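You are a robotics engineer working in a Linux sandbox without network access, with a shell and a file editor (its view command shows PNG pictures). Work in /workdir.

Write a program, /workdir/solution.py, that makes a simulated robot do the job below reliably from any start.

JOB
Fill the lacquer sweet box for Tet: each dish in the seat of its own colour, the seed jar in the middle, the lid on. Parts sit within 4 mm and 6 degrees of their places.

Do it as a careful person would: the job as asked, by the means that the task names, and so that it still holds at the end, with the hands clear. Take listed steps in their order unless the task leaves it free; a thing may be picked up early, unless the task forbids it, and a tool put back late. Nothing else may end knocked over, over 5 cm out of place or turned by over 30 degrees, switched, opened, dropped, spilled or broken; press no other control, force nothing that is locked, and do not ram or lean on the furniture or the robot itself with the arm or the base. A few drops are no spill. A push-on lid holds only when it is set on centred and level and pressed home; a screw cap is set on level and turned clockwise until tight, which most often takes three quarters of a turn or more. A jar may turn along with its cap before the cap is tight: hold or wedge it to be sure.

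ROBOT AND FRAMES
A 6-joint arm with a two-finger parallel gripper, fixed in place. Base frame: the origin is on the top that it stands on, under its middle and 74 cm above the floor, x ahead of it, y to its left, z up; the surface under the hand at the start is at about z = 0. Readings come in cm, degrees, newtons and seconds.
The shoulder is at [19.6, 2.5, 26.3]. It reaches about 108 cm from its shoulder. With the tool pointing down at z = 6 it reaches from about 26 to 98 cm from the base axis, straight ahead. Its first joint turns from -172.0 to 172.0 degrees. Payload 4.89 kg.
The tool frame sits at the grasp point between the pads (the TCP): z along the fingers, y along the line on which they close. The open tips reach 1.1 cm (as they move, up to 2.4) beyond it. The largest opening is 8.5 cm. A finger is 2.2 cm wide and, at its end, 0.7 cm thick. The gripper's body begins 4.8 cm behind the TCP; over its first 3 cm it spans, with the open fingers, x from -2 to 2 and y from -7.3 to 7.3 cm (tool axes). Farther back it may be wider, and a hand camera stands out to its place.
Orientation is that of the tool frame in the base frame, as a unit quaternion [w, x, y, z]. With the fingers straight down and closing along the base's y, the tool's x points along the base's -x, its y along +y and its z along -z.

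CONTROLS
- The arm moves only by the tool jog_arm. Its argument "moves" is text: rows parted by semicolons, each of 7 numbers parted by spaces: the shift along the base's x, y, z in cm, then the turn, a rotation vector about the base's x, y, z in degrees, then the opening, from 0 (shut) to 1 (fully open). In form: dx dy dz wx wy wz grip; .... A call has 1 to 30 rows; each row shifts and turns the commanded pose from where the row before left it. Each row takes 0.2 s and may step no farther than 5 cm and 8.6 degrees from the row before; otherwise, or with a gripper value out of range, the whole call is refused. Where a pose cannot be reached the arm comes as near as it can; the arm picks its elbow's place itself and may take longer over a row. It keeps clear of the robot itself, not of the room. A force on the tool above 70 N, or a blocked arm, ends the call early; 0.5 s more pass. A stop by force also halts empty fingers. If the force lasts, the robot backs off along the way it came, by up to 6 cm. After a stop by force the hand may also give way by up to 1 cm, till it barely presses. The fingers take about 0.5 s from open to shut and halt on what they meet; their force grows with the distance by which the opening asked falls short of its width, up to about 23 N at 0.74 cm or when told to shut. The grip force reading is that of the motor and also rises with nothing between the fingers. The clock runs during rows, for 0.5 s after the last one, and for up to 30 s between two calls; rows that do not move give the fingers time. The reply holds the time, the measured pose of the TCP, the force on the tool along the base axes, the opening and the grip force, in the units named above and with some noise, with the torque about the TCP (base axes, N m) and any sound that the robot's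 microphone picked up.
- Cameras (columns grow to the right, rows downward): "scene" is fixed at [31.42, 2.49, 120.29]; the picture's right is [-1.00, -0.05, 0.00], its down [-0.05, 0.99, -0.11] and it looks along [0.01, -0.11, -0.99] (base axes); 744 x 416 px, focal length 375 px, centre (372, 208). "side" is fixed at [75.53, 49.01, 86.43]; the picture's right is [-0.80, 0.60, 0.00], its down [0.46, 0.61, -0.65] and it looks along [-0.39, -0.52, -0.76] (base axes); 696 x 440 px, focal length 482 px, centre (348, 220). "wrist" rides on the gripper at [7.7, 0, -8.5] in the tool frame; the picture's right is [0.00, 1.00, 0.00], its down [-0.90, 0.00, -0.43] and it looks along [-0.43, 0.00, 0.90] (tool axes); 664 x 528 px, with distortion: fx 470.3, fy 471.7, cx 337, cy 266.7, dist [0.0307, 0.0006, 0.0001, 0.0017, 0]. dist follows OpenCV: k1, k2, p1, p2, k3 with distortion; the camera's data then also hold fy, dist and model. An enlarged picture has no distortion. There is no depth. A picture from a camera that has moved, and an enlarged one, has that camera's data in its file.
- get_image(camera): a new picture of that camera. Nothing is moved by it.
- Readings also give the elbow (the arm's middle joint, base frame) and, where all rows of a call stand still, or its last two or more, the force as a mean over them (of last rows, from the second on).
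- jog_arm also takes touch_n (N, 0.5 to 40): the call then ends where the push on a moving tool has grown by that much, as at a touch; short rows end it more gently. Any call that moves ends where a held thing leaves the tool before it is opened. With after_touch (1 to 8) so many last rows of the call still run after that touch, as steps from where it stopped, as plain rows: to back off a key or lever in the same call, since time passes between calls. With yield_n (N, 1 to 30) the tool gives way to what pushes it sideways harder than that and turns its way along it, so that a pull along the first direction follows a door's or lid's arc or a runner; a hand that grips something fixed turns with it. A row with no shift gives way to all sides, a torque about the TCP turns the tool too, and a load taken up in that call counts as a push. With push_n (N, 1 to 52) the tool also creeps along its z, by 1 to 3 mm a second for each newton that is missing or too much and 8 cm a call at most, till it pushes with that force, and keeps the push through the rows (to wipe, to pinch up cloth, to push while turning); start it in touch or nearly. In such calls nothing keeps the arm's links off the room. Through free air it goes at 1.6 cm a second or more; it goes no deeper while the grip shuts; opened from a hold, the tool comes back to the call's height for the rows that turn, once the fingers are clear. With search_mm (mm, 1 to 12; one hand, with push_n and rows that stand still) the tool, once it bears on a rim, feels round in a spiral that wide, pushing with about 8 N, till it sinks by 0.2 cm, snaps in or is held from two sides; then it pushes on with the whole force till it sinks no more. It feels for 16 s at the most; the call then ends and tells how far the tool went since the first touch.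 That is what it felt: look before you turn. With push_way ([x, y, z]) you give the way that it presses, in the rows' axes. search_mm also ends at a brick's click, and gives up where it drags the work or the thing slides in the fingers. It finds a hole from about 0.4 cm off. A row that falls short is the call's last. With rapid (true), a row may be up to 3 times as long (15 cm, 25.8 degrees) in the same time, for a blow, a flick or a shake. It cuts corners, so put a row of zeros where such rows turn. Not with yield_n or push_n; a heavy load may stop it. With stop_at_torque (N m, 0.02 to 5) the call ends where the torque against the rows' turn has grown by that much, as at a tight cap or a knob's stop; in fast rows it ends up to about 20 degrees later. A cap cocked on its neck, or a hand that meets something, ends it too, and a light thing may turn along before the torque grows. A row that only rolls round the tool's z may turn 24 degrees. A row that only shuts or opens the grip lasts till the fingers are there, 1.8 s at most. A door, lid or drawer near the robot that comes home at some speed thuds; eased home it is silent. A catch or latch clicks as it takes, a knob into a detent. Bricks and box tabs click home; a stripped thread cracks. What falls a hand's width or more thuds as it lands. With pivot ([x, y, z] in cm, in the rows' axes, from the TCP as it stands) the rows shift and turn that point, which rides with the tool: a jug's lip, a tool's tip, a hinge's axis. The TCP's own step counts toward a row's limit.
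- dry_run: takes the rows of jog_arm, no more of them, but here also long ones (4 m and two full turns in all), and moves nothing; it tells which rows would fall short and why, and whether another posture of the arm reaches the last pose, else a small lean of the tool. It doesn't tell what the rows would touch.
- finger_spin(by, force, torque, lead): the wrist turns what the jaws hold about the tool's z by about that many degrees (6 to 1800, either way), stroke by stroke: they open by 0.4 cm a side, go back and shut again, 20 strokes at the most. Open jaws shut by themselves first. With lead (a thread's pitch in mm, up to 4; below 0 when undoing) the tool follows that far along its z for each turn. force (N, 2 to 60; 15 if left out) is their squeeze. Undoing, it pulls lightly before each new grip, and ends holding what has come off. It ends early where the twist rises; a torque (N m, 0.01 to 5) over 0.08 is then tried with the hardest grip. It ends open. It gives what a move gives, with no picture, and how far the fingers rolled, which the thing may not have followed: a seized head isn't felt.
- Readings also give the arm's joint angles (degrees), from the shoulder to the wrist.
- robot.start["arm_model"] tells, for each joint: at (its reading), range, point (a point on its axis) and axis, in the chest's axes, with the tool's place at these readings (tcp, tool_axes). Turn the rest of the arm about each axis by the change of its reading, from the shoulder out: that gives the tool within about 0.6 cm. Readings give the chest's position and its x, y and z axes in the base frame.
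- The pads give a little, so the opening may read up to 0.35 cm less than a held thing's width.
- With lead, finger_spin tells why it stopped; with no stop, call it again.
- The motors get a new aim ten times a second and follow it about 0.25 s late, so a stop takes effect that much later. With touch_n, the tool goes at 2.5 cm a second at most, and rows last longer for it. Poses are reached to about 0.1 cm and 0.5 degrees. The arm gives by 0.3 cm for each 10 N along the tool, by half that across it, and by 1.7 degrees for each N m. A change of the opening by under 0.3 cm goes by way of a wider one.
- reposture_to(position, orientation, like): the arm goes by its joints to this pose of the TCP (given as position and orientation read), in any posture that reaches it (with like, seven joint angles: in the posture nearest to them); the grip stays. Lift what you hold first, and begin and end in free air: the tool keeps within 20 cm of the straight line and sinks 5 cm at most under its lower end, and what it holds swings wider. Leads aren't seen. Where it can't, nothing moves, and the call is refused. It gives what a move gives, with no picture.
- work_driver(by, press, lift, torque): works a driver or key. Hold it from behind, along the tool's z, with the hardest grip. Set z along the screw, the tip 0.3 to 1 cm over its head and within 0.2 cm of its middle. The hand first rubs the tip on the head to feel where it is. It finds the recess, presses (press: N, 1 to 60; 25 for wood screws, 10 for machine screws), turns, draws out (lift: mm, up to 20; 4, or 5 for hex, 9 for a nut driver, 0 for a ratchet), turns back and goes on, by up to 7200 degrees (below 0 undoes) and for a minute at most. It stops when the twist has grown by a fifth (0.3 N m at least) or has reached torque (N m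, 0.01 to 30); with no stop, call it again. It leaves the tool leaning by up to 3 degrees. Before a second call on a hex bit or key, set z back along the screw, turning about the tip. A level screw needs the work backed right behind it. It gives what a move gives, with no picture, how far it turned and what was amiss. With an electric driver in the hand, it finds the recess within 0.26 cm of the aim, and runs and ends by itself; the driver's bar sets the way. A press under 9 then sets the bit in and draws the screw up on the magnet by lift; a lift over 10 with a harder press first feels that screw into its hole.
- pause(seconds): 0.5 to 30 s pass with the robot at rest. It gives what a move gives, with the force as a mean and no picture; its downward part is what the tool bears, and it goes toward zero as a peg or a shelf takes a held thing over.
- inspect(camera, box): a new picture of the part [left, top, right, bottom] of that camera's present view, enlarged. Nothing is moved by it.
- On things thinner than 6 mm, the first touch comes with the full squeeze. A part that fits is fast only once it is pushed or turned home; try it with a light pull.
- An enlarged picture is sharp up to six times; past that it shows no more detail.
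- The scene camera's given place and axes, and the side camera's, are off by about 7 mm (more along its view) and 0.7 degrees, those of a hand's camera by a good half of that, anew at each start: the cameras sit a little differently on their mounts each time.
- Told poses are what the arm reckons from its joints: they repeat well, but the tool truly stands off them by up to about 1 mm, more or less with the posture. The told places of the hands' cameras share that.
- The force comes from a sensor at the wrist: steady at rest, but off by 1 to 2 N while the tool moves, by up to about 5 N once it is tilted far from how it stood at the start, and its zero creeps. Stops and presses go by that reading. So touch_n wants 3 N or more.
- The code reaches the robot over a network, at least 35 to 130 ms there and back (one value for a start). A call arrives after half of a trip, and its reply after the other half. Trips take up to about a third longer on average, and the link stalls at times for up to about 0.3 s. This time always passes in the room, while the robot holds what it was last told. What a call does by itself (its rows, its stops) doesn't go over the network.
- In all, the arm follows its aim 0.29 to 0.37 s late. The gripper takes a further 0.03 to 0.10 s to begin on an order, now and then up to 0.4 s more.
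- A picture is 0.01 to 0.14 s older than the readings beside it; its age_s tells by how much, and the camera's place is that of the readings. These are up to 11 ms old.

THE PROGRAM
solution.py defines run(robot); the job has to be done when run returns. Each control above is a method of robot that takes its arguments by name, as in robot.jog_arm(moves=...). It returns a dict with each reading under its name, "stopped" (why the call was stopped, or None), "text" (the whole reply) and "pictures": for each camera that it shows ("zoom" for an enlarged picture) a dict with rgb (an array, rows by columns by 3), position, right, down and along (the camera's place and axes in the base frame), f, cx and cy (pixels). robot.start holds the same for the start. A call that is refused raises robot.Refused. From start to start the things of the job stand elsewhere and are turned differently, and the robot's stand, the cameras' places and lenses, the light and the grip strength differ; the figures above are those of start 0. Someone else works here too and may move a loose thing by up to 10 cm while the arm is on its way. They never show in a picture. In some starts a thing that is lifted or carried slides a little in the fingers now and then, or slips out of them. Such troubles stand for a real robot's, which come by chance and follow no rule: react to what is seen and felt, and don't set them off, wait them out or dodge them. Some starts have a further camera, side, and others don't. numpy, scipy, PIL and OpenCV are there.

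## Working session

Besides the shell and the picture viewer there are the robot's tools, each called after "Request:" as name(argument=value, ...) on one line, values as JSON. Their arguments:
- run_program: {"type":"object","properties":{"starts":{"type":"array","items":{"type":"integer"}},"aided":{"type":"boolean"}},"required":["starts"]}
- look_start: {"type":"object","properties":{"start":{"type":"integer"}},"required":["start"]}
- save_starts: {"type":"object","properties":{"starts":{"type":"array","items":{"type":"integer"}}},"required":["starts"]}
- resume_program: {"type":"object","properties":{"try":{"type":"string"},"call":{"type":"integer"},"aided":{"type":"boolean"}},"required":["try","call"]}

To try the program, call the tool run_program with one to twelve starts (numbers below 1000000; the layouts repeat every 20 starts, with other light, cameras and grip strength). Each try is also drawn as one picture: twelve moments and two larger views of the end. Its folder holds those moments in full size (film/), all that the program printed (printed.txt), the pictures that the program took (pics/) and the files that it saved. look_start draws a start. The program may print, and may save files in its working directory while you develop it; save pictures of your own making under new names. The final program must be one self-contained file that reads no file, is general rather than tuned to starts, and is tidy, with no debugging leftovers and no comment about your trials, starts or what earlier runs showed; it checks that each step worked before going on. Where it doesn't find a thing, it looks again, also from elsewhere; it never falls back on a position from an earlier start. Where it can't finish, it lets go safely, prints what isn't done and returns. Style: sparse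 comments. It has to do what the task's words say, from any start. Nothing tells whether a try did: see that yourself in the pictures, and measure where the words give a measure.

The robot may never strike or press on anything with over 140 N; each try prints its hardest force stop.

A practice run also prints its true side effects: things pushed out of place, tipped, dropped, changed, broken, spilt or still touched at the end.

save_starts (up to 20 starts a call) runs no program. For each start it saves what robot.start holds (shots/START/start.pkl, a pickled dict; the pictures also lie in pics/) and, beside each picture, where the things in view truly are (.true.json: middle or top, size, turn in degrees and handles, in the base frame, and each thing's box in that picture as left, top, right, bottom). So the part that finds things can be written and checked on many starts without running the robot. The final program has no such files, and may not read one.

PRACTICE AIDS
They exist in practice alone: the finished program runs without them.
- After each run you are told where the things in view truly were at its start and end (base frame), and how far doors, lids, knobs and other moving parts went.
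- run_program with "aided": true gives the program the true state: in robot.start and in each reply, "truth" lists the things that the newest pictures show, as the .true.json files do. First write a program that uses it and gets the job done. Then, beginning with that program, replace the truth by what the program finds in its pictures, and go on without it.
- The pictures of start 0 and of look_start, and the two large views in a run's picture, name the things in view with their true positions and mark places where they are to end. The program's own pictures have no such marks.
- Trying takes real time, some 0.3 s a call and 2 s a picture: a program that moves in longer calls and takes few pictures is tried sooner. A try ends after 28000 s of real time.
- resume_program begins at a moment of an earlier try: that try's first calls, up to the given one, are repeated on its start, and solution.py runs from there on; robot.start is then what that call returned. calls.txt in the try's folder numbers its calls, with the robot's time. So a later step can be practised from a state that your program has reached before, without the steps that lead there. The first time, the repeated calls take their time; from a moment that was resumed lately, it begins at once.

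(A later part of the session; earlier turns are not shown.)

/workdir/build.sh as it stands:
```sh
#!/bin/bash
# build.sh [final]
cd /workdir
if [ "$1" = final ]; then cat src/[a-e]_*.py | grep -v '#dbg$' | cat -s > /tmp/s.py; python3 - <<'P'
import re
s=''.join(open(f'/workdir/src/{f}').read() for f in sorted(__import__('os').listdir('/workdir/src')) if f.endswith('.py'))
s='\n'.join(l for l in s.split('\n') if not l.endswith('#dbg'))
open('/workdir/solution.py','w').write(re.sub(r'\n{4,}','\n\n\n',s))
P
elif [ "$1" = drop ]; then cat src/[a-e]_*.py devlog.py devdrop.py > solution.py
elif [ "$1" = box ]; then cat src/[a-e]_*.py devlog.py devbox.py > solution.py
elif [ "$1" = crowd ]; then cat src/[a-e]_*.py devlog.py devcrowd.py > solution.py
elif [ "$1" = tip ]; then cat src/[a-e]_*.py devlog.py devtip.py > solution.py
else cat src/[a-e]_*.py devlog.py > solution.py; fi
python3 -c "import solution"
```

```bash
cd /workdir && sed -n 150,300p solution.py
```

```text
    along = unit(np.roll(outline, -1, 0) - outline)
    out = np.c_[along[:, 1], -along[:, 0]]
    return np.vstack([np.c_[lifted(out, 0), (out * outline).sum(1)], [0, 0, 1, high], [0, 0, -1, -low]])


def placed(planes, matrix):
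    normals = planes[:, :3] @ matrix[:3, :3].T
    return np.c_[normals, planes[:, 3] + normals @ matrix[:3, 3]]


def within(planes, points, depth=0.0):
    return (points @ planes[:, :3].T < planes[:, 3] - depth).all(-1)


def intrudes(points, bodies):
    return any(within(planes, points).any() for planes in bodies)


class Shape:
    """Short pieces of a part's edges. A piece's colour tells what its inner side has more of.

    A piece counts when its face shows and its back does not; a rounded one is the axis of a rounded rim."""

    def __init__(self, name, level, period, radius, top, support, width=0.0, depth=0.0):
        self.name, self.level, self.period, self.radius, self.top = name, level, period, radius, top
        self.support, self.width, self.depth = support, width, depth
        self.middle, self.half, self.out, self.colour, self.face, self.back = np.zeros((6, 0, 3))
        self.rounding = np.zeros(0)
        self.hollows, self.body = [], []

    def add(self, middle, half, out, colour, face=UP, rounding=0.0, back=0.0):
        for name, value in dict(middle=middle, half=half, out=out, colour=colour, face=face, back=back).items():
            setattr(self, name, np.vstack([getattr(self, name), np.broadcast_to(value, middle.shape)]))
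        self.rounding = np.r_[self.rounding, [rounding] * len(middle)]

    def facing(self, eye, matrix):
        sight = unit(apply(inverse(matrix), eye) - self.middle)
        return ((sight * self.face).sum(1) > 0.12) & ((sight * self.back).sum(1) < 0.02)

    def line(self, a, b, z, colour, length, face=(0, 1), rounding=0.0):
        along = lifted(unit(b - a), 0)
        span = np.linalg.norm(b - a) - 0.5
        count = max(1, round(span / length))
        out = np.cross(along, UP)
        middle = lifted(a, z) + along * (0.25 + (np.arange(count)[:, None] + 0.5) * span / count)
        self.add(middle, along * span / count / 2, out, colour, face[0] * out + face[1] * UP, rounding)

    def loop(self, outline, *how):
        for a, b in zip(outline, np.roll(outline, -1, 0)):
            self.line(a, b, *how)

    def arc(self, centre, radius, angles, z, colour, length, face=(0, 1)):
        out = lifted(heading(angles), 0)
        self.add(lifted(centre, z) + radius * out, np.cross(UP, out) * length / 2, out, colour,
                 face[0] * out + face[1] * UP)


def make_box():
    box = Shape("box", level=RING_TOP, period=60, radius=12.3, top=WALL_TOP, support=0.3)
    box.loop(hexagon(9.7), WALL_TOP, RED, 1.3)
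    box.loop(hexagon(9.0), WALL_TOP, -RED, 1.3)
    box.loop(hexagon(3.5), RING_TOP, RED, 1.0)
    box.arc((0, 0), 2.81, np.arange(0, 360, 20), RING_TOP, -RED, 0.4)
    box.hollows += [prism(hexagon(3.55), 0, RING_TOP - 0.06), prism(hexagon(9.6), 0, FLOOR - 0.3)]
    divider = np.array([(4.1, -0.15), (10.0, -0.15), (10.0, 0.15), (4.1, 0.15)])
    for angle in range(0, 360, 60):
        box.loop(spun(sector(4.1, 8.42, 0.74), angle), FLOOR + 0.04, BRIGHT, 1.3)
        corners = spun(divider, angle + 30)
        box.line(corners[0], corners[1], RING_TOP, GOLD, 1.4)
        box.line(corners[2], corners[3], RING_TOP, GOLD, 1.4)
        box.hollows += [prism(corners, 0, RING_TOP - 0.06),
                        prism(spun(sector(8.95, 9.7, 0), angle), 0, WALL_TOP - 0.06)]
    box.body = [prism(hexagon(9.8), 0, WALL_TOP)]
    box.trace = [hexagon(9.7), hexagon(9.0), hexagon(3.5), circle(2.8)]
    box.trace += [spun(sector(3.8, 8.7, 0.45), angle) for angle in range(0, 360, 60)]
    return box


def make_dish():
    dish = Shape("dish", level=DISH_HEIGHT, period=360, radius=5.6, top=DISH_HEIGHT, support=0.52,
                 width=5.3, depth=1.5)
    rim = DISH_WALL / 2
    dish.loop(dish_outline(rim), DISH_HEIGHT - rim, ANY, 0.7, (-1, 0.17), rim)
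    dish.loop(dish_outline(rim)[::-1], DISH_HEIGHT - rim, ANY, 0.7, (-1, 0.07), rim)
    dish.body = [prism(dish_outline(-0.08), 0, DISH_HEIGHT + 0.05)]
    dish.trace = [dish_outline(DISH_WALL / 2)]
    return dish


def make_dish_contour():
    """The edges that part a dish from its background, however it lies."""
    contour = Shape("dish", level=DISH_HEIGHT, period=360, radius=5.6, top=DISH_HEIGHT, support=0.48)
    rim = DISH_WALL / 2
    corners = dish_corners(rim)
    for pair in itertools.permutations(prism(dish_outline(rim), rim, DISH_HEIGHT - rim), 2):
        ends = corners[np.isclose(lifted(corners, -1) @ np.transpose(pair), 0).all(1)]
        if len(ends):
            edge, (face, back) = ends[1] - ends[0], np.array(pair)[:, :3]
            count = round(np.linalg.norm(edge) / 0.8)
            contour.add(ends[0] + np.outer(np.arange(1, count) / count, edge), edge / count / 2, face + back, ANY,
                        face, rim, back)
    return contour


def make_jar():
    jar = Shape("jar", level=JAR_HEIGHT - 0.15, period=0, radius=2.8, top=JAR_HEIGHT, support=0.42,
                width=5.5, depth=1.4)
    jar.arc((0, 0), 2.75, np.arange(0, 360, 10), JAR_HEIGHT - 0.3, GOLD, 0.3, (0.7, 0.7))
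    jar.arc((0, 0), 2.4, np.arange(5, 360, 10), JAR_HEIGHT, ANY, 0.3)
    jar.body = [prism(circle(2.85, 12), 0, JAR_HEIGHT)]
    jar.trace = [circle(2.65)]
    return jar


def make_tipped_jar():
    """The edges that show when the jar lies ON_SIDE, and the outline that it then has from above."""
    jar = make_jar()
    jar.level, jar.period, jar.radius, jar.support = 3.4, 360, 4.0, 0.31
    radial = lifted(heading(np.arange(0, 360, 10)), 0)
    for z, radius, colour in ((0, 2.65, ANY), (4.7, 2.75, GOLD)):
        jar.add(radius * radial + z * UP, 0.2 * np.cross(UP, radial), -UP, colour, radial)
    for face, side in itertools.product(radial[::9], (UP, -UP)):
        jar.add(np.outer(np.arange(0.5, 4.5, 0.5), UP), 0.25 * UP, np.cross(side, face), ANY, face, 2.68)
    jar.trace = [np.array([(-2.8, -2.7), (end, -2.7), (end, 2.7), (-2.8, 2.7)]) for end in (1.9, 2.8)]
    return jar


def make_lid():
    lid = Shape("lid", level=LID_TOP, period=60, radius=12.1, top=KNOB_TOP, support=0.33, width=2.8, depth=1.9)
    lid.loop(hexagon(10.36), LID_TOP - 0.15, RED, 1.5)
    lid.arc((0, 0), 8.19, np.arange(0, 360, 7.5), LID_TOP, YELLOW, 0.6)
    lid.arc((0, 0), 7.95, np.arange(0, 360, 7.5), LID_TOP, -YELLOW, 0.6)
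    corners = np.arange(30, 390, 60)
    for flower, petal in itertools.product(corners, corners):
        centre = 5.1 * heading(flower) + 0.94 * heading(petal)
        lid.arc(centre, 0.555, petal + np.array([-45, 0, 45]), LID_TOP, YELLOW, 0.12)
    lid.hollows = [prism(circle(1.55, 12), LID_TOP + 0.1, KNOB_TOP)]
    lid.body = [prism(hexagon(10.5), 0, LID_TOP)] + lid.hollows
    lid.trace = [hexagon(10.4), circle(8.07, 60)] + [circle(1.4) + 5.1 * heading(a) for a in corners]
    return lid


BOX, DISH, JAR, LID = make_box(), make_dish(), make_jar(), make_lid()
DISH_CONTOUR, TIPPED_JAR = make_dish_contour(), make_tipped_jar()
DISH_MIDDLE, DISH_BALANCE = lifted([(0, 0), (0.4, 0)], DISH_HEIGHT / 2)
ON_RIM = pose(DISH_HEIGHT * UP, turn((180, 0, 0)))
MIDDLE_SEAT = pose(FLOOR * UP)
ON_SIDE = pose((-JAR_HEIGHT / 2, 0, 2.72), turn((0, 90, 0)))


def as_seen(shape, matrix):
```

```bash
cd /workdir && sed -n 1450,1634p solution.py
```

```text
# ---------------------------------------------------------------- the job

LEANS = (-32, -25, -18, -10, 0, 10, 18, 25, 32, 39, 46)
NUDGES = ((0, 0), (0, 0.16), (0, -0.16), (0.14, 0), (-0.14, 0), (0.03, 0.32), (0.03, -0.32), (0.27, 0), (-0.27, 0))
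MOST_SETBACKS, MOST_STEPS, MOST_STALLS = 8, 40, 4
POISE = WALL_TOP + 0.5


@dataclass
class Move:
    cost: float
    start: np.ndarray
    goal: np.ndarray
    grip: np.ndarray    # the tool's pose in the part's frame
    width: float        # of the part between the pads
    opening: float
    key: tuple


def grip_on(shape, side, lean):
    """The pads take the part across its x axis, centred on it, and the tool leans about that axis."""
    if abs(lean) == 90:
        height, beyond = shape.top / 2, 1.2
    else:
        depth = min(shape.depth, shape.depth + 0.2 - 1.1 * np.sin(np.radians(abs(lean))))
        height, beyond = shape.top - depth / 2, depth / 2 / np.cos(np.radians(lean))
    return tool_pose(height * UP, side, (0, lean, 0)) @ pose((beyond - tip_reach(shape.width)) * UP)


def grips_all_round():
    """Grips on a dish, with their widths: across its walls from either face, and across foot and rim."""
    for flip, side, lean in itertools.product((np.eye(4), ON_RIM), (90, -90), LEANS):
        yield flip @ grip_on(DISH, side, lean), DISH.width
    walls = prism(dish_outline(), 0, DISH_HEIGHT)[:4]
    for angle, side in itertools.product(range(0, 360, 15), (90, -90)):
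        way = lifted(heading(angle), 0)
        edge = 1 / np.max(walls[:, :3] @ way / (walls[:, 3] - walls[:, :3] @ DISH_BALANCE))
        place = DISH_BALANCE + way * (edge - DISH.depth + tip_reach(DISH_HEIGHT))
        yield pose(place, turn(angle * UP) @ turn((0, 90, 0)) @ turn(side * UP) @ FINGERS_DOWN), DISH_HEIGHT


def dish_rests():
    """Ways to leave a dish: on its foot, rim or a wall, or at a slant from which it falls on its foot or a wall."""
    slants = [tilt * np.cross(UP, wall) for tilt in (39, 90) for wall in DISH.body[0][:4, :3]]
    for axes in turn([(0, 0, 0), (180, 0, 0), (105, 0, 0), (-105, 0, 0), *slants]):
        yield pose(-(dish_corners() @ axes.T)[:, 2].min() * UP, axes)


def hand_points(opening):
    pad, tip = opening / 2, tip_reach(opening)
    finger = [(pad, tip), (pad + 0.75, tip), (pad, tip - 1.5), (pad + 0.9, tip - 1.5), (pad + 2, tip - 3), (7.3, -4.8)]
    points = [(x, side * y, z) for x in (-1.1, 0, 1.1) for side in (1, -1) for y, z in finger]
    return np.array(points + [(x, y, z) for x in (-5.4, 9.7) for y in (-1.7, 1.7) for z in (-8, -11.8)])


def variants(matrix, shape):
    """The poses in which the part looks the same."""
    return [matrix @ upright(0, 0, 0, yaw) for yaw in range(0, 360, shape.period or 30)]


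class Job:
    def __init__(self, robot):
        self.arm = Arm(robot)
        self.table = Table(robot, self.arm)
        self.load = self.held = self.width = None   # the thing in the hand, its pose there, its gripped width
        self.blocked, self.troubles = [], (Setback, robot.Refused, ValueError, cv2.error)

    # planning

    def strain(self, tool, opening, bodies, slope=0.4):
        """How awkward a pose of the hand is; infinite if it is out of the question."""
        wrist = wrist_of(tool)
        radius, span, roll = self.arm.polar(wrist)[0], self.arm.span(tool), abs(self.arm.roll(tool))
        if not 26.5 < radius < 94 or span < 15.5 or roll > ROLL_LIMIT or abs(tool[2, 1]) > slope:
            return np.inf
        points = apply(tool, hand_points(opening))
        room = min(points[:, 2].min() - BOARD,
                   *((points @ planes[:, :3].T - planes[:, 3]).max(1).min() for planes in bodies))
        outside = self.table.outside(wrist)
        away = apart(pose(wrist), self.table.box) - apart(tool, self.table.box)
        clearance = min(self.table.clearance(shifted(tool, z * UP)) for z in (0, 6))
        if room < 0.05 or min(outside, away) > 2.5 or clearance < 6.8:
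            return np.inf
        excess = [17.5 - span, radius - 85, roll - 130, 0.6 - room, 9.5 - clearance, outside + 4,
                  self.table.outside(apply(tool, (9.7, 0, -9.5)))]
        return float(np.maximum(excess, 0) @ (8, 2, 0.2, 30, 5, 4, 0.5) + 0.02 * roll)

    def moves(self, thing, start, goal):
        """Ways to take the thing from start to goal with one grip, the easiest first."""
        shape, bodies, moves = thing.shape, self.table.obstacles(thing), []
        sides, leans = (90, -90) if shape is DISH else (90,), (90, -90) if tipped(goal) else LEANS
        for side, lean, margin in itertools.product(sides, leans, (1.3, 0.7)):
            grip, opening = grip_on(shape, side, lean), shape.width + margin
            (first, a), (second, b) = (
                min(((self.strain(end @ grip, width, bodies), end) for end in variants(place, shape)),
                    key=lambda pair: pair[0])
                for place, width in ((start, opening), (goal, shape.width + 0.8)))
            cost = first + second + 0.5 * abs(lean) + 4 * max(-18 - lean, 0) + 20 * (1.3 - margin)
            cost += 15 * thing.tried.count((side, lean))
            if cost < np.inf:
                moves.append(Move(cost, a, b, grip, shape.width, opening, (side, lean)))
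        return sorted(moves, key=lambda move: move.cost)

    def reachable(self, moves):
        """The first move that the arm can make, with some room for error at its start."""
        checked = set()
        for move in moves:
            if move.key not in checked and len(checked) < 10:
                checked.add(move.key)
                start, goal = (shifted(end, -0.5 * UP) @ move.grip for end in (move.start, move.goal))
                radius, angle = self.arm.polar(wrist_of(start))
                start = shifted(start, lifted(heading(angle), 0) * (1.2 if radius > 60 else -0.4))
                if self.arm.reaches(*(shifted(end, z * UP) for end in (start, goal) for z in (6, 0, 6))):
                    return move
        return None

    def way_home(self, thing):
        table, home = self.table, thing.home
        if home is None or apart(home, table.box) < 17 or any(
                apart(home, other.pose) < 8 for other in table.things if other is not thing):
            return None
        return self.reachable(self.moves(thing, thing.pose, home))

    def detour(self, thing, goal):
        """A move to a bare spot on the table from which another grip takes the thing to its goal."""
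        z = self.table.box[2, 3]
        for spot in itertools.islice(self.table.bare_spots(thing), 8):
            if tipped(thing.pose):
                stops = [upright(*spot, z, yaw) @ ON_SIDE for yaw in range(0, 360, 30)]
            else:
                stops = [upright(*spot, z, yaw) for yaw in range(0, thing.shape.period or 1, 30)]
            routes = [(self.moves(thing, thing.pose, stop), self.moves(thing, stop, goal)) for stop in stops]
            for first, second in sorted(filter(all, routes), key=lambda r: r[0][0].cost + r[1][0].cost)[:2]:
                move = self.reachable(second) and self.reachable(first)
                if move:
                    return move
        return None

    def righting(self, dish):
        """A move that leaves a tumbled dish on a bare spot, as near to upright as one grip allows."""
        table, bodies, moves = self.table, self.table.obstacles(dish), []
        spots = list(itertools.islice(table.bare_spots(dish), 3))
        stops = [upright(*spot, table.box[2, 3], yaw) @ rest
                 for spot in spots for yaw in range(0, 360, 30) for rest in dish_rests()]
        for index, (grip, width) in enumerate(grips_all_round()):
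            tool = dish.pose @ grip
            first, opening = min(
                (max(self.strain(tool @ pose(-back * UP), width + margin, bodies, 0.75) for back in (0, 2, 5))
                 - 20 * margin, width + margin) for margin in (1.5, 0.8))
            first += 0.4 * tilt_of(tool @ ON_RIM) + 30 * abs(tool[2, 1]) + 15 * dish.tried.count(index)
            for stop in stops if first < np.inf and tool[2, 2] < -0.55 else ():
                end = stop @ grip
                if end[2, 2] < -0.55:
                    cost = first + self.strain(end, width + 0.8, bodies, 0.8)
                    cost += tilt_of(stop) + 0.4 * tilt_of(end @ ON_RIM)
                    moves.append(Move(cost, dish.pose, stop, grip, width, opening, (index, round(tilt_of(stop)))))
        return self.reachable(sorted((move for move in moves if move.cost < np.inf), key=lambda move: move.cost))

    # handling

    def check_hold(self):
        if abs(self.arm.opening - self.width) > 0.5:
            thing, self.load = self.load, None
            thing.pose, thing.fallen = at_height(levelled(self.arm.pose @ self.held), BOARD / 2), True
            raise Setback(f"the {thing} slipped from the fingers")

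    def carry(self, *places, **options):
        """Move the load through these poses of its own; False if the arm was stopped."""
        done = self.arm.go(*(place @ inverse(self.held) for place in places), **options)
        self.check_hold()
        self.load.pose = self.arm.pose @ self.held
        return done

    def carry_over(self, goal, rise=0):
        start = self.arm.pose @ self.held
        z = self.table.cruise(self.arm.pose, goal @ inverse(self.held), self.load)
        z += rise + self.load.shape.radius * np.sin(np.radians(min(tilt_of(start), 90)))
        z = max(z, start[2, 3] + 1.5 * (start[2, 3] < 6))
        z += self.table.headroom(*(at_height(end, z) @ inverse(self.held) for end in (start, goal)))
        require(self.carry(at_height(start, z), speed=0.35) and self.carry(at_height(goal, z), speed=0.7),
                f"the {self.load} could not be carried to its place")

    def check_load(self):
```

```bash
cd /workdir && cat devlog.py && ./build.sh
```

```text
class Logged:
    def __init__(self, robot):
        self._r, self.start, self.Refused, self.log = robot, robot.start, robot.Refused, [("start", {}, robot.start)]
        self.t0 = __import__("time").time()
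        self.truth = {t["name"]: t for t in robot.start.get("truth", [])}
    def __getattr__(self, name):
        def call(**kw):
            if len(self.log) > 900 or __import__("time").time() - self.t0 > 3000: raise RuntimeError("practice cap")
            r = getattr(self._r, name)(**kw)
            self.log.append((name, kw, r))
            self.truth.update({t["name"]: t for t in r.get("truth", [])})
            if name == "jog_arm":
                extra = [l for l in r["text"].split("\n") if l.split(":")[0] not in ("time","position","orientation","force","torque","opening","gripper_force","joint angles","elbow","chest position","chest axes","mean force","joints allow a turn about the tool's z of")]
                extra = [e for e in extra if "changed by as much" not in e]
                if extra: print("   [%d] t=%s" % (len(self.log)-1, r["time"]), r["position"], r["force"], r["opening"], " | ".join(e[:34] if "changed by as much" in e else e[:150] for e in extra))
            return r
        return call

_run, _print, _lines, _robot = run, print, [], []
def print(*a):
    line = " ".join(map(str, a))
    _lines.append("%3d %s" % (len(_robot[0].log) - 1, line))
    if not line.startswith((" ", "==", "survey", "calibrated")): _print(_lines[-1])
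def run(robot):
    import pickle, time
    np.set_printoptions(precision=2, suppress=True, linewidth=200, legacy="1.25")
    logged = Logged(robot); _robot[:] = [logged]
    t0 = time.time()
    try:
        _run(logged)
    finally:
        _print("real %.0f s cpu %.0f s" % (time.time() - t0, time.process_time()))
        open("trace.txt", "w").write("\n".join(_lines) + "\n")
        pickle.dump(logged.log, open("log.pkl", "wb"))
```

Request:
run_program(starts=[444], aided=true)

```text
start 444: the program ran to its end; ended at 748 s after 399 calls; force stops 0; side effects: none; picture: runs/049_start444/film.png
truly, at the start (base frame, cm): lacquer sweet box middle [33.0, -8.0, 1.6], turned 90.0 degrees; blue sweet dish middle [50.4, -32.3, 1.8], turned -5.0 degrees; red sweet dish middle [49.3, -42.5, 1.8], turned 102.0 degrees; white sweet dish middle [21.7, -30.0, 2.6], turned -6.0 degrees; green sweet dish middle [23.2, -51.3, 2.6], turned 122.0 degrees; pink sweet dish middle [34.0, -39.4, 2.6], turned -171.0 degrees; yellow sweet dish middle [31.2, -29.1, 2.6], turned -92.0 degrees; seed jar middle [18.5, 19.5, 3.6], turned 138.0 degrees; lacquer lid middle [39.3, 27.6, 5.4], turned -10.0 degrees; bamboo board middle [30.3, -39.6, 0.6], turned 88.0 degrees; racket charging dock middle [7.0, -64.0, 30.1], turned -180.0 degrees
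truly, at the end (base frame, cm): lacquer sweet box middle [33.0, -8.0, 1.6], turned 90.0 degrees; blue sweet dish middle [26.7, -8.0, 3.4], turned -90.0 degrees; red sweet dish middle [39.2, -7.9, 3.4], turned 90.0 degrees; white sweet dish middle [36.2, -13.4, 3.4], turned 30.0 degrees; green sweet dish middle [29.8, -2.5, 3.4], turned -150.0 degrees; pink sweet dish middle [29.8, -13.4, 3.4], turned -30.0 degrees; yellow sweet dish middle [36.0, -2.6, 3.4], turned 151.0 degrees; seed jar middle [32.9, -7.9, 4.4], turned 111.0 degrees; lacquer lid middle [32.9, -8.0, 6.2], turned 151.0 degrees; bamboo board middle [30.3, -39.6, 0.6], turned 88.0 degrees; bamboo board middle [27.3, 25.0, 0.6], turned 78.0 degrees
truly, parts that move: racket key slides from 0 (shut) to 2 (open) mm: -0 at the start, -0 to -0 on the way, -0 at the end
 66 the blue dish is not where it was
399 The box is filled and closed.
real 1000 s cpu 33 s
```

```bash
cd /workdir && cp final_047.py solution.py && grep -n "" runs/049_start444/trace.txt | tail -75 | cut -c1-220; grep -n calibrated runs/049_start444/trace.txt
```

```text
98:251    move True (-90, 0) cost 4 6.6 clear 24.8
99:254       measure white dish 0.99 1.00 [-0.02  0.03  0.    0.   -0.   -0.03]
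100:254       levels [-0.76  0.04] ['0.98']
101:254       near ('whit', array([ 0.07, -0.01, -0.04,  0.42]))
102:256       felt white dish -0.01 True lean 0 ('whit', array([ 0.07, -0.01, -0.04,  0.42])) [ 0.4 -0.3  0.5]
103:259       still 0.94 1.00
104:262       closed 0.96 [ 0.09 -0.01 -0.    0.    0.   -0.03] -0.03452632104433489
105:265       held 0.83 0.99 [ 0.04 -0.01 -0.01  0.    0.    0.  ] 5.29
106:265       box 0.50 0.25 [-0.01 -0.03  0.05]
107:268       held 0.85 1.01 [ 0.05  0.   -0.   -0.    0.    0.  ] 5.29
108:268       box 0.54 0.24 [-0.   -0.03  0.11]
109:270       down [ 0.06  0.04 -0.02  0.09  0.01  0.03] [ 0.6 -0.6 -0.5]
110:274       felt white dish 0.02 True lean 0 ('whit', array([ 0.03,  0.05, -0.04,  0.06])) [ 0.  -0.3  0. ]
111:277       box 0.55 0.26 [ 0.03  0.02 -0.02]
112:280 == red dish [3.59 0.01 0.   0.   0.45 0.5 ] True ('red ', array([-0.2 ,  0.81,  0.63,  0.08]))
113:281    move True (-90, -10) cost 11 6.6 clear 22.5
114:284       measure red dish 0.92 1.00 [ 0.25 -0.69 -0.6   0.    0.   -0.04]
115:284       levels [-0.07  0.73] ['0.86']
116:284       near ('red ', array([ 0.21,  0.13, -0.04,  0.09]))
117:286       felt red dish 0.02 True lean 10 ('red ', array([ 0.21,  0.13, -0.04,  0.09])) [-0.3 -0.2  1.3]
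118:289       still 0.88 1.00
119:292       closed 0.72 [ 0.1  -0.04  0.   -0.    0.    0.16] -0.049017417958194684
120:295       held 0.89 1.05 [ 0.03  0.04  0.01 -0.    0.    0.  ] 5.29
121:295       box 0.23 0.09 [-0.03  0.07 -0.21]
122:295       filled [True, True]
123:298       held 0.70 0.85 [ 0.02  0.03  0.02 -0.   -0.   -0.  ] 5.29
124:298       box 0.30 0.06 [-0.09  0.01  0.28]
125:298       filled [True]
126:300       down [ 0.02  0.01  0.   -0.28  0.29 -0.42] [ 0.1 -0.2 -1.1]
127:304       felt red dish 0.01 True lean 10 ('red ', array([ 0.15,  0.  , -0.04,  0.05])) [ 0.1 -0.2  0.4]
128:307       box 0.25 0.12 [ 0.05  0.06 -0.06]
129:309       box 0.43 0.21 [-0.02 -0.01 -0.03]
130:320       scan 139.45029703707152 2864
131:323 == jar [0.  0.  0.  0.  0.  0.5] True ('seed', array([-0.07,  0.21, -0.25,  0.  ]))
132:324    move True (90, 25) cost 18 6.8 clear 25.8
133:327       measure jar 0.74 1.00 [-0.01  0.2   0.18 -0.   -0.   -0.  ]
134:327       levels [-0.77  0.03] ['0.55']
135:327       near ('seed', array([ 0.13,  0.23, -0.04,  0.  ]))
136:329       felt jar -0.01 True lean 25 ('seed', array([ 0.13,  0.23, -0.04,  0.  ])) [ 0.8 -1.1 -0.8]
137:332       still 0.68 1.00
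138:335       closed 0.65 [-0.08 -0.04  0.    0.   -0.   -0.  ] 0.06444857901466917
139:338       held 0.63 0.75 [-0.03 -0.02 -0.01 -0.   -0.    0.  ] 5.48
140:338       box 0.49 0.10 [-0.02  0.01 -0.  ]
141:341       held 0.66 0.78 [-0.03 -0.02  0.01 -0.   -0.   -0.  ] 5.48
142:341       box 0.50 0.03 [-0.03  0.1  -0.03]
143:341       filled [True, False, True, True, False, True]
144:341       box elsewhere 0.31 0.06 [-0.3   0.22  2.3 ]
145:343       down [-0.01  0.08  0.52 -0.09  0.15 -0.26] [ 0.7 -0.6 -2.7]
146:345       held 0.64 0.76 [-0.03 -0.02  0.01 -0.   -0.   -0.  ] 5.48
147:345       box 0.53 0.05 [ 0.07 -0.01 -0.31]
148:345       filled [True, True, True, True, False, True]
149:347       down [ 0.01  0.07 -0.    0.09  0.07  0.28] [ 0.8 -0.4 -1.7]
150:351       felt jar 0.00 True lean 25 ('seed', array([-0.11,  0.25, -0.04, -0.  ])) [ 0.5 -0.6 -0.7]
151:354       box 0.38 0.07 [ 0.1  -0.05 -0.35]
152:354       filled [True, True, True, True]
153:354       sits jar 0.58 0.60 [ 0.03  0.21  0.01 -0.    0.    0.  ]
154:366       scan 89.52049731203176 2864
155:368 == lid [0.  0.  0.  0.  0.  0.5] True ('lacq', array([ 0.09,  0.12, -0.18, -0.11]))
156:369    move True (90, -18) cost 13 4.1 clear 27.7
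157:372       box 0.27 0.03 [ 0.04 -0.06  0.04]
158:372       filled [True, False, True, False, True, True]
159:372       box elsewhere 0.02 0.09 [ -8.13  -1.31 -26.18]
160:376       box 0.28 0.18 [ 0.24 -0.26 -1.08]
161:376       sits jar 0.56 1.00 [ 0.02 -0.03  0.12  0.    0.   -0.  ]
162:379       measure lid 0.89 0.79 [-0.07 -0.03  0.04  0.   -0.    0.01]
163:379       levels [-0.75  0.05] ['0.61']
164:379       near ('lacq', array([-0.  ,  0.13, -0.09, -0.07]))
165:381       still 0.91 0.69
166:384       closed 0.50 [-0.09 -0.01 -0.    0.    0.    0.07] 0.03568645197713919
167:388       held 0.92 0.25 [ 0.02  0.03 -0.06  0.1  -0.27 -0.17] 2.75
168:391       held 0.92 0.25 [-0.   -0.   -0.   -0.01  0.   -0.  ] 2.75
169:393       down [-0.   -0.02  0.11 -0.18 -0.36  0.01] [ 2.  -1.5 -4.1]
170:394       press [ 0.01 -0.03  0.04 -0.07 -0.39  0.01] [ 1.8 -1.2 -3. ]
171:398       sits lid 0.93 0.79 [-0.06 -0.02 -0.07  0.   -0.   -0.4 ]
172:399 The box is filled and closed.
1: 16 calibrated 5 [33.07 -7.9  -0.04  0.    0.   -0.06] [ 0.28 -0.1   0.11  0.13 -0.25  0.06] 0.41
```

```bash
cd /workdir && grep -n "def review_all" -B75 -A45 src/d_table.py | cut -c1-150
```

```text
212-            print("calibrated", len(views), pose_step(box), pose_step(mount), round(error, 2))  #dbg
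213-            for view in views:
214-                view.camera = view.given @ mount
215-            seats, margin = seat_colours(views, box)
216-            print("   seats", seats, "%.2f" % margin)  #dbg
217-            if len(views) > 3 and error < 1.0 and margin > 0.1:
218-                self.mount, self.box, self.seats = mount, box, seats
219-                self.box_home = arm.within(box, 27)
220-                return True
221-        return False
222-
223-    def fit_box(self, view, guess, spread):
224-        bodies = [placed(planes, thing.pose if thing.seat is None else guess @ thing.seat)
225-                  for thing in self.things for planes in thing.shape.body]
226-        return fit([view], BOX, guess, (spread, spread, 0, 0, 0, 2.5 * spread), bodies)
227-
228-    def set_box(self, box):
229-        self.box = box
230-        for thing in self.things:
231-            if thing.seat is not None:
232-                thing.pose = box @ thing.seat
233-
234-    def follow_box(self, view):
235-        """Measure the box anew, or look for it near by; what sits in it goes with it."""
236-        found = self.fit_box(view, self.box, 0.25)
237-        print("      box %.2f %.2f" % (found.support, found.seen), pose_step(inverse(self.box) @ found.pose)[[0, 1, 5]])  #dbg
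238-        filled = []
239-        if found.seen < 0.09:
240-            tops = [(dish, apply(dish.pose, DISH_HEIGHT * UP)[None]) for dish in self.seated(DISH)]
241-            filled = [seat_is_filled(view, dish.pose) for dish, top in tops if view.sees(top, self.bodies(dish))[0]]
242-            print("      filled", filled)  #dbg
243-        if len(filled) > 2 and sum(filled) >= max(3, len(filled) - (found.support > 0.2)):
244-            return True
245-        if found.support > 0.2 and found.seen > 0.05 and all(filled):
246-            trust = min(1.0, 16 * found.support * found.seen)
247-            self.set_box(self.box @ step_pose(trust * pose_step(inverse(self.box) @ found.pose)))
248-            return True
249-        centre = self.box[:2, 3]
250-        guesses = [guess for _, guess in search(view, BOX, centre, 13, 0, 0.15, 4)]
251-        if self.seated(DISH):
252-            guesses += [guess @ inverse(dish_seat(0)) for _, guess in search(view, DISH, centre, 19, FLOOR, 0.5, 4)]
253-        guesses = [at_height(turned_like(guess, self.box, BOX.period), self.box[2, 3]) for guess in guesses]
254-        found = max((self.fit_box(view, guess, 0.5) for guess in guesses), default=found,
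255-                    key=lambda other: other.support * (other.seen > 0.06))
256-        print("      box elsewhere %.2f %.2f" % (found.support, found.seen), pose_step(inverse(self.box) @ found.pose)[[0, 1, 5]])  #dbg
257-        if found.support < BOX.support or found.seen < 0.06:
258-            return False
259-        self.set_box(found.pose)
260-        return True
261-
262-    def sits(self, view, thing):
263-        """Whether a thing that was set into the box shows in its seat."""
264-        if thing.shape is DISH:
265-            return seat_is_filled(view, thing.pose)
266-        spread = (0.1, 0.1, 0.1, 0, 0, 1 if thing.shape.period else 0)
267-        found = fit([view], thing.shape, thing.pose, spread, self.bodies(thing))
268-        print("      sits", thing, "%.2f %.2f" % (found.support, found.seen), pose_step(inverse(thing.pose) @ found.pose))  #dbg
269-        return found.support > 0.7 * thing.shape.support and apart(found.pose, thing.pose) < 0.4
270-
271-    def review(self, things, view=None):
272-        """Check the box and these things in it; what seems amiss gets another look."""
273-        covered = self.covered()
274-        for roll, z in ((0, 19), (90, 21), (-90, 27), (0, 33)):
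275-            view = view or self.look_at(self.box[:3, 3] + 3 * UP, self.arm.bearing(self.box[:3, 3]) + roll, 2, z)
276-            found = covered or self.follow_box(view)
277-            if found:
278-                things = [thing for thing in things if not self.sits(view, thing)]
279-                if not things:
280-                    return
281-            view = None
282-        require(found, "the box is not where it was")
283-        for thing in things:
284-            thing.seat, thing.fallen = None, True
285-        raise Setback("not in its seat: " + ", ".join(map(str, things)))
286-
287:    def review_all(self, view=None):
288-        self.review([thing for thing in self.things if thing.seat is not None], view)
289-
290-    # the parts
291-
292-    def detect(self, view, shape, centre, half):
293-        """Parts of this shape that stand on the table near a place, each with the view that shows it best."""
294-        results = []
295-        lids = [lid.pose for lid in self.all(LID) if shape is not LID]
296-        for score, guess in search(view, shape, centre, half, BOARD / 2, 0.5, 9):
297-            if (any(apart(guess, other) < 12 for other in [self.box, *lids])
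298-                    or any(apart(guess, found.pose) < 6.2 and score < best - 0.12 for best, found, _ in results)
299-                    or not resembles(view, shape, guess)):
300-                continue
301-            close = self.enlarge(view, shape, guess)
302-            found = settle([close], shape, guess)
303-            if found.support > max(shape.support, (1.3 - score) * (shape is DISH)) and found.seen > 0.55:
304-                results.append((score, found, close))
305-        kept = []
306-        for _, found, close in sorted(results, key=lambda r: -r[0] - r[1].support):
307-            if all(apart(found.pose, other) > 6.2 for other, _ in kept):
308-                kept.append((found.pose, close))
309-        return kept
310-
311-    def observe(self, view, shape, centre, half):
312-        """Bring the things near a place up to date, and return those that were seen."""
313-        seen = []
314-        for matrix, close in self.detect(view, shape, centre, half):
315-            near = [thing for thing in self.all(shape)
316-                    if thing.seat is None and thing not in seen and apart(matrix, thing.pose) < 4.5]
317-            thing = min(near, key=lambda other: apart(matrix, other.pose), default=Thing(shape, matrix))
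318-            seen.append(thing)
319-            if not near:
320-                self.things.append(thing)
321-            if view.name == "wrist":
322-                self.note(thing, matrix)
323-                self.note_paint(thing, close)
324-        return seen
325-
326-    def has_room(self, thing, matrix):
327-        """Whether the thing could lie there without being inside the table, the box or another thing."""
328-        core = apply(matrix, lifted(circle(1.5, 6), thing.shape.top - DISH_HEIGHT / 2))
329-        return matrix[2, 3] > FLOOR * (apart(matrix, self.box) < 10) - 0.6 and not intrudes(core, self.bodies(thing))
330-
331-    def hunt(self, thing):
332-        """Look from three sides for a thing that fell and may lie tilted, or on top of others."""
```

```bash
cd /workdir && grep -n "^class View" -A50 src/b_vision.py; grep -n "^def fit" -A62 src/b_vision.py; grep -n "def seat_is_filled" -A22 src/b_vision.py; sed -n 1,40p dev.py
```

```text
7:class View:
8-    """A picture and its camera; mount corrects the camera's given place."""
9-
10-    def __init__(self, picture, mount=np.eye(4), opening=None, name="wrist"):
11-        self.name = name
12-        self.rgb = cv2.GaussianBlur(picture["rgb"].astype(np.float32), (0, 0), 0.7)
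13-        self.given = pose(picture["position"], Rotation.from_matrix(
14-            np.array([picture["right"], picture["down"], picture["along"]]).T).as_matrix())
15-        self.focal = np.array([picture["f"], picture.get("fy", picture["f"])])
16-        self.centre = np.array([picture["cx"], picture["cy"]]) - 0.5
17-        self.dist = picture.get("dist", np.zeros(5))
18-        self.camera = self.given @ mount
19-        self.hand, self.fingers = None, []
20-        if opening is not None:
21-            self.hand = self.given @ inverse(CAMERA_ON_TOOL)
22-            self.fingers = [placed(body, self.hand) for body in finger_bodies(opening)]
23-
24-    @property
25-    def eye(self):
26-        return self.camera[:3, 3]
27-
28-    def project(self, points, camera=None):
29-        local = apply(inverse(self.camera if camera is None else camera), points)
30-        depth = np.maximum(local[..., 2], 1e-3)
31-        x, y = np.clip(local[..., 0] / depth, -3, 3), np.clip(local[..., 1] / depth, -3, 3)
32-        k1, k2, p1, p2, k3 = self.dist
33-        r = x * x + y * y
34-        grow = 1 + r * (k1 + r * (k2 + r * k3))
35-        bent = np.stack([x * grow + 2 * p1 * x * y + p2 * (r + 2 * x * x),
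36-                         y * grow + 2 * p2 * x * y + p1 * (r + 2 * y * y)], -1)
37-        return bent * self.focal + self.centre
38-
39-    def pixel_size(self, point):
40-        return float((point - self.eye) @ self.camera[:3, 2] / self.focal[0])
41-
42-    def inside(self, pixels, margin=3):
43-        return ((pixels > margin) & (pixels < np.array(self.rgb.shape[1::-1]) - 1 - margin)).all(-1)
44-
45-    def sees(self, points, bodies=()):
46-        seen = self.inside(self.project(points))
47-        for planes in [*self.fingers, *bodies]:
48-            room = planes[:, 3] - planes[:, :3] @ self.eye
49-            rate = (points - self.eye) @ planes[:, :3].T + 1e-9
50-            enter = np.where(rate < 0, room / rate, 0).max(-1)
51-            leave = np.where(rate > 0, room / rate, 1).min(-1)
52-            seen &= enter >= np.minimum(leave, 1)
53-        return seen
54-
55-    def sample(self, pixels, picture=None):
56-        rows = pixels.reshape(-1, pixels.shape[-2], 2).astype(np.float32)
57-        colours = cv2.remap(self.rgb if picture is None else picture, rows, None, cv2.INTER_LINEAR,
175:def fit(views, shape, start, spread, bodies=()):
176-    """Fit a shape's edges to pictures. spread: how far (cm, degrees; own axes) it may be from start."""
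177-    spread = np.asarray(spread, float) + 1e-6
178-    shape = as_seen(shape, start)
179-    random = np.random.default_rng(0)
180-    matrix = start
181-
182-    def profiles(reach):
183-        every = (Profiles(view, shape, matrix, reach, bodies) for view in views)
184-        return [p for p in every if p.count]
185-
186-    for scale in (1.0, 0.4):
187-        measured = profiles(0)
188-        if not measured:
189-            return Fit(start)
190-        width = max(np.percentile(np.linalg.norm(p.slope * spread * scale, axis=1), 80) for p in measured)
191-        measured = profiles(min(2.5 * width + 2, 70))
192-        gone = pose_step(inverse(start) @ matrix)
193-        weight = 0.004 * sum(p.count for p in measured)
194-        mean, cover = np.zeros(6), np.diag((spread * scale) ** 2)
195-        for blur in np.geomspace(max(min(width / 5, 2.5), 0.5), 0.5, 8):
196-            steps = np.vstack([mean, mean + random.standard_normal((700, 6)) @ np.linalg.cholesky(cover).T])
197-            score = sum(p.score(steps, blur) for p in measured) - weight * (((gone + steps) / spread) ** 2).sum(1)
198-            elite = steps[np.argsort(-score)[:35]]
199-            mean, cover = elite[:8].mean(0), 1.3 * np.cov(elite.T) + np.diag((0.01 * spread) ** 2)
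200-        matrix = matrix @ step_pose(mean)
201-
202-    for _ in range(3):
203-        measured = profiles(2.5)
204-        if not measured:
205-            return Fit(start)
206-        slope = np.vstack([p.slope for p in measured])
207-        offset, weight = np.hstack([p.peaks() for p in measured])
208-        gone, step = pose_step(inverse(start) @ matrix), np.zeros(6)
209-        for _ in range(6):
210-            trust = weight / (1 + ((offset - slope @ step) / 0.5) ** 2)
211-            step = np.linalg.solve(slope.T * trust @ slope + np.diag(spread ** -2),
212-                                   slope.T * trust @ offset - gone / spread ** 2)
213-        matrix = matrix @ step_pose(step)
214-    good = weight * (np.abs(offset - slope @ step) < 1.0)
215-    return Fit(matrix, float(good.mean()), len(good) / sum(p.facing for p in measured))
216-
217-
218-def calibrate(views, poses):
219-    """The box's pose and the camera's mount that explain how the box appears from several places."""
220-    points = BOX.middle[::4]
221-    seen = [points[view.sees(apply(p, points))] for view, p in zip(views, poses)]
222-
223-    def misses(values):
224-        box, mount = upright(*values[:4]), step_pose(values[4:])
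225-        gaps = [view.project(apply(box, s), view.given @ mount) - view.project(apply(p, s))
226-                for view, p, s in zip(views, poses, seen)]
227-        return np.r_[np.concatenate(gaps).ravel(), 1.5 * values[4:], 30 * values[2]]
228-    best = least_squares(misses, np.r_[poses[0][:2, 3], 0, yaw_of(poses[0]), np.zeros(6)])
229-    return upright(*best.x[:4]), step_pose(best.x[4:]), np.sqrt(np.mean(best.fun ** 2))
230-
231-
232-def grid(xs, ys, z):
233-    return lifted(np.stack(np.meshgrid(xs, ys), -1), z)
234-
235-
236-def contrast(view, points):
237-    """Colour steps between diagonal neighbours of a grid of points."""
--
461:def fit_contour(views, guesses, paint, bodies):
462-    """The pose of a dish of this paint whose contour fits best, with its top where sweets show; None if none fits."""
463-    def merit(found):
464-        points = apply(found.pose, DISH_CONTOUR.middle)
465-        samples = [view.colours(points[DISH_CONTOUR.facing(view.eye, found.pose)], bodies) for view in views]
466-        shades = could_be(np.vstack(samples), paint)
467-        return found.support * np.sqrt(found.seen) * shades.sum() / max(len(shades), 20)
468-
469-    def open_side(matrix):
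470-        top = apply(matrix, [DISH_HEIGHT * UP])
471-        return sum(max(unit(view.eye - top[0]) @ matrix[:3, 2] - 0.2, 0) * sweetness(view, matrix)
472-                   for view in views if view.sees(top, bodies)[0])
473-    fits = [fit(views, DISH_CONTOUR, guess, (0.5, 0.5, 0.5, 6, 6, 6), bodies) for guess in guesses]
474-    fits += [fit(views, DISH_CONTOUR, found.pose, (0.4, 0.4, 0.4, 5, 5, 5), bodies) for found in fits]
475-    fits = [found for found in fits if not intrudes(apply(found.pose, dish_corners(0.7)), bodies)]
476-    best = max(fits, key=merit, default=Fit(np.eye(4)))
477-    print("      contour %.2f %.2f %.2f" % (merit(best), best.support, best.seen), apply(best.pose, DISH_MIDDLE), "tilt %.0f" % tilt_of(best.pose), "open %.2f %.2f" % (open_side(best.pose), open_side(best.pose @ ON_RIM)))  #dbg
478-    if best.support < DISH_CONTOUR.support or merit(best) < 0.15:
479-        return None
480-    return max(best.pose, best.pose @ ON_RIM, key=open_side)
262:def seat_is_filled(view, seat):
263-    """Half-way up a seat, the camera looks at either its plain floor or at sweets."""
264-    inside = apply(seat, grid(np.linspace(-0.7, 1.1, 6), np.linspace(-1.1, 1.1, 7), 1.7))
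265-    return view.sees(inside).mean() > 0.7 and np.median(contrast(view, inside)) > 0.9
266-
267-
268-class Pattern:
269-    """How the sweets lie in a dish. It shows a slide in the fingers where other edges crowd the rim."""
270-    SPREAD = np.array([0.1, 0.07, 0.5, 1.5, 0.3, 0.3])
271-
272-    def __init__(self, view, dish):
273-        points = grid(np.arange(-2.4, 2.4, 0.14), np.arange(-4.5, 4.5, 0.14), DISH_HEIGHT - 0.5).reshape(-1, 3)
274-        points = points[within(prism(dish_outline(0.5), 0, DISH_HEIGHT), points)]
275-        self.points = points[view.sees(apply(dish, points))]
276-        self.bands = {blur: self.read(view, self.band(view, dish, blur), dish, self.points) for blur in (0.15, 0.05)}
277-
278-    @staticmethod
279-    def band(view, dish, blur):
280-        size, picture = view.pixel_size(apply(dish, DISH_HEIGHT * UP)), np.sqrt(view.rgb + 8)
281-        fine, coarse = (cv2.GaussianBlur(picture, (0, 0), width / max(size, 0.02)) for width in (blur, 3 * blur))
282-        return fine - coarse
283-
284-    @staticmethod
import pickle, json, glob, time, sys
exec(''.join(open(f).read() for f in sorted(glob.glob('/workdir/src/[a-d]_*.py'))))
np.set_printoptions(precision=2,suppress=True,linewidth=200)
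def truth_pose(t):
    c=t['centre'];z=c[2]-t['size'][2]/2
    return upright(c[0],c[1],z,t['yaw']-90)
def shape_of(n): return DISH if 'dish' in n else BOX if 'sweet box' in n else JAR if 'jar' in n else LID if 'lid' in n else None
def draw(im,view,shape,m,col=(255,255,0)):
    for a,b,f in zip(apply(m,shape.middle-shape.half*.6),apply(m,shape.middle+shape.half*.6),shape.face@m[:3,:3].T):
        if (view.eye-a)@f>0: cv2.line(im,*[tuple(np.round(view.project(q)*16).astype(int).tolist()) for q in (a,b)],col,1,cv2.LINE_AA,4)
def bgr(view): return np.ascontiguousarray(np.clip(view.rgb,0,255).astype(np.uint8)[:,:,::-1])
def start(s):
    d=pickle.load(open(f'/workdir/shots/{s}/start.pkl','rb'));T={}
    for f in glob.glob(f'/workdir/shots/{s}/pics/*.true.json'):
        for t in json.load(open(f))['things']: T[t['name']]=t
    return d,T
def loadlog(path):
    log=pickle.load(open(glob.glob(f'/workdir/runs/{path}/log.pkl')[0],'rb'));out=[];op=8.5;T={}
    for i,(n,kw,r) in enumerate(log):
        op=r.get('opening',op);T={**T,**{t['name']:t for t in r.get('truth',[])}}
        for cam,p in r.get('pictures',{}).items(): out.append(dict(i=i,cam=cam,pic=p,opening=op,truth=T,fresh=[t['name'] for t in r.get('truth',[])]))
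    return log,out
def tile(ims,cols,path='/workdir/pics/t.png',sc=1):
    ims=[cv2.resize(im,None,fx=sc,fy=sc,interpolation=cv2.INTER_AREA) if sc!=1 else im for im in ims]
    h=max(i.shape[0] for i in ims);w=max(i.shape[1] for i in ims)
    ims=[np.pad(i,((0,h-i.shape[0]),(0,w-i.shape[1]),(0,0))) for i in ims]
    while len(ims)%cols: ims.append(ims[0]*0)
    cv2.imwrite(path,np.vstack([np.hstack(ims[i:i+cols]) for i in range(0,len(ims),cols)]))
def label(im,t): cv2.putText(im,str(t),(4,16),0,.55,(0,255,255),1,cv2.LINE_AA);return im
def mount_of(path):
    import re
    import os
    f=f'/workdir/runs/{path}/trace.txt'
    l=[x for x in open(f if os.path.exists(f) else f.replace('trace','printed')) if 'calibrated' in x][-1]
    a,b=[np.array(x.split(),float) for x in re.findall(r'\[(.*?)\]',l)];return step_pose(a),step_pose(b)
def replay(path):
    log,P=loadlog(path);box,mount=mount_of(path)
    return log,{p['i']:(View(p['pic'],mount,p['opening']) if p['cam'] in('wrist','zoom') else View(p['pic']),p['truth']) for p in P},box
def case(k):
    c=pickle.load(open(f'/workdir/tumble/{k}.pkl','rb'))
```

```bash
cd /workdir && sed -n 1,60p src/a_geometry.py; grep -n "def look" -A16 src/d_table.py; cat runs/048_start444/pics/440_wrist.json
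```

```text
"""Fill the lacquer sweet box: six dishes by colour, the seed jar, the lid. Lengths in cm."""
import itertools
from dataclasses import dataclass, field

import cv2
import numpy as np
from scipy.optimize import least_squares, linear_sum_assignment
from scipy.spatial import cKDTree
from scipy.spatial.transform import Rotation

# ---------------------------------------------------------------- poses

UP = np.array([0.0, 0.0, 1.0])
FINGERS_DOWN = np.diag([-1.0, 1.0, -1.0])


def turn(vector):
    return Rotation.from_rotvec(vector, degrees=True).as_matrix()


def turn_vector(matrix):
    return Rotation.from_matrix(matrix).as_rotvec(degrees=True)


def pose(place=(0, 0, 0), axes=None):
    result = np.eye(4)
    result[:3, 3] = place
    if axes is not None:
        result[:3, :3] = axes
    return result


def upright(x, y, z, yaw):
    return pose((x, y, z), turn(yaw * UP))


def step_pose(step):
    return pose(step[:3], turn(step[3:]))


def pose_step(matrix):
    return np.r_[matrix[:3, 3], turn_vector(matrix[:3, :3])]


def inverse(matrix):
    return np.linalg.inv(matrix)


def apply(matrix, points):
    return np.asarray(points) @ matrix[:3, :3].T + matrix[:3, 3]


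def shifted(matrix, shift):
    return pose(shift) @ matrix


def at_height(matrix, z):
    return shifted(matrix, (z - matrix[2, 3]) * UP)


64:    def look(self, camera="wrist"):
65-        view = self.view_of(self.robot.get_image(camera=camera)["pictures"][camera], camera)
66-        if camera == "wrist":
67-            self.arm.register(view.hand)
68-        return view
69-
70-    def enlarge(self, view, shape, matrix):
71-        point = apply(matrix, shape.top / 2 * UP)
72-        if view.pixel_size(point) < 0.075:
73-            return view
74-        middle, half = view.project(point), (shape.radius + 3) / view.pixel_size(point)
75-        box = np.clip(np.r_[middle - half, middle + half], 0, 2 * view.rgb.shape[1::-1]).round().astype(int)
76-        try:
77-            return self.view_of(self.robot.inspect(camera=view.name, box=box.tolist())["pictures"]["zoom"], view.name)
78-        except self.robot.Refused:
79-            return view
80-
--
165:    def look_at(self, point, way, back, z):
166-        """Look at a point along a heading, from that far back, or from nearer the box if furniture is in the way."""
167-        place = point[:2] - back * heading(way)
168-        inward = unit(self.box[:2, 3] - place)
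169-        tools = [self.arm.gaze(point, lifted(place + shift * inward, z), way) for shift in (0, 4, 8, 12, 16)]
170-        if self.clearance(tools[0]) < 9: print("SHY", np.array([self.clearance(t) for t in tools]))  #dbg
171-        self.travel(max(tools, key=lambda tool: min(self.clearance(tool), 9)))
172-        return self.look()
173-
174-    # the box
175-
176-    def spot_box(self, view, centre, half, bodies=()):
177-        found = [fit([self.enlarge(view, BOX, guess)], BOX, guess, (0.6, 0.6, 1.0, 1, 1, 2), bodies)
178-                 for _, guess in search(view, BOX, centre, half, 0, 0.25, 3)]
179-        return max((f for f in found if f.support > BOX.support and f.seen > 0.2),
180-                   key=lambda f: f.support * f.seen, default=None)
181-
{"position": [41.91, -3.04, 18.97], "right": [0.4591, -0.8884, 0.011], "down": [-0.6469, -0.3257, 0.6896], "along": [-0.6089, -0.3236, -0.7241], "f": 470.3, "cx": 337.0, "cy": 266.7, "fy": 471.7, "dist": [0.0307, 0.0006, 0.0001, 0.0017, 0], "model": "radial", "age_s": 0.037}
```

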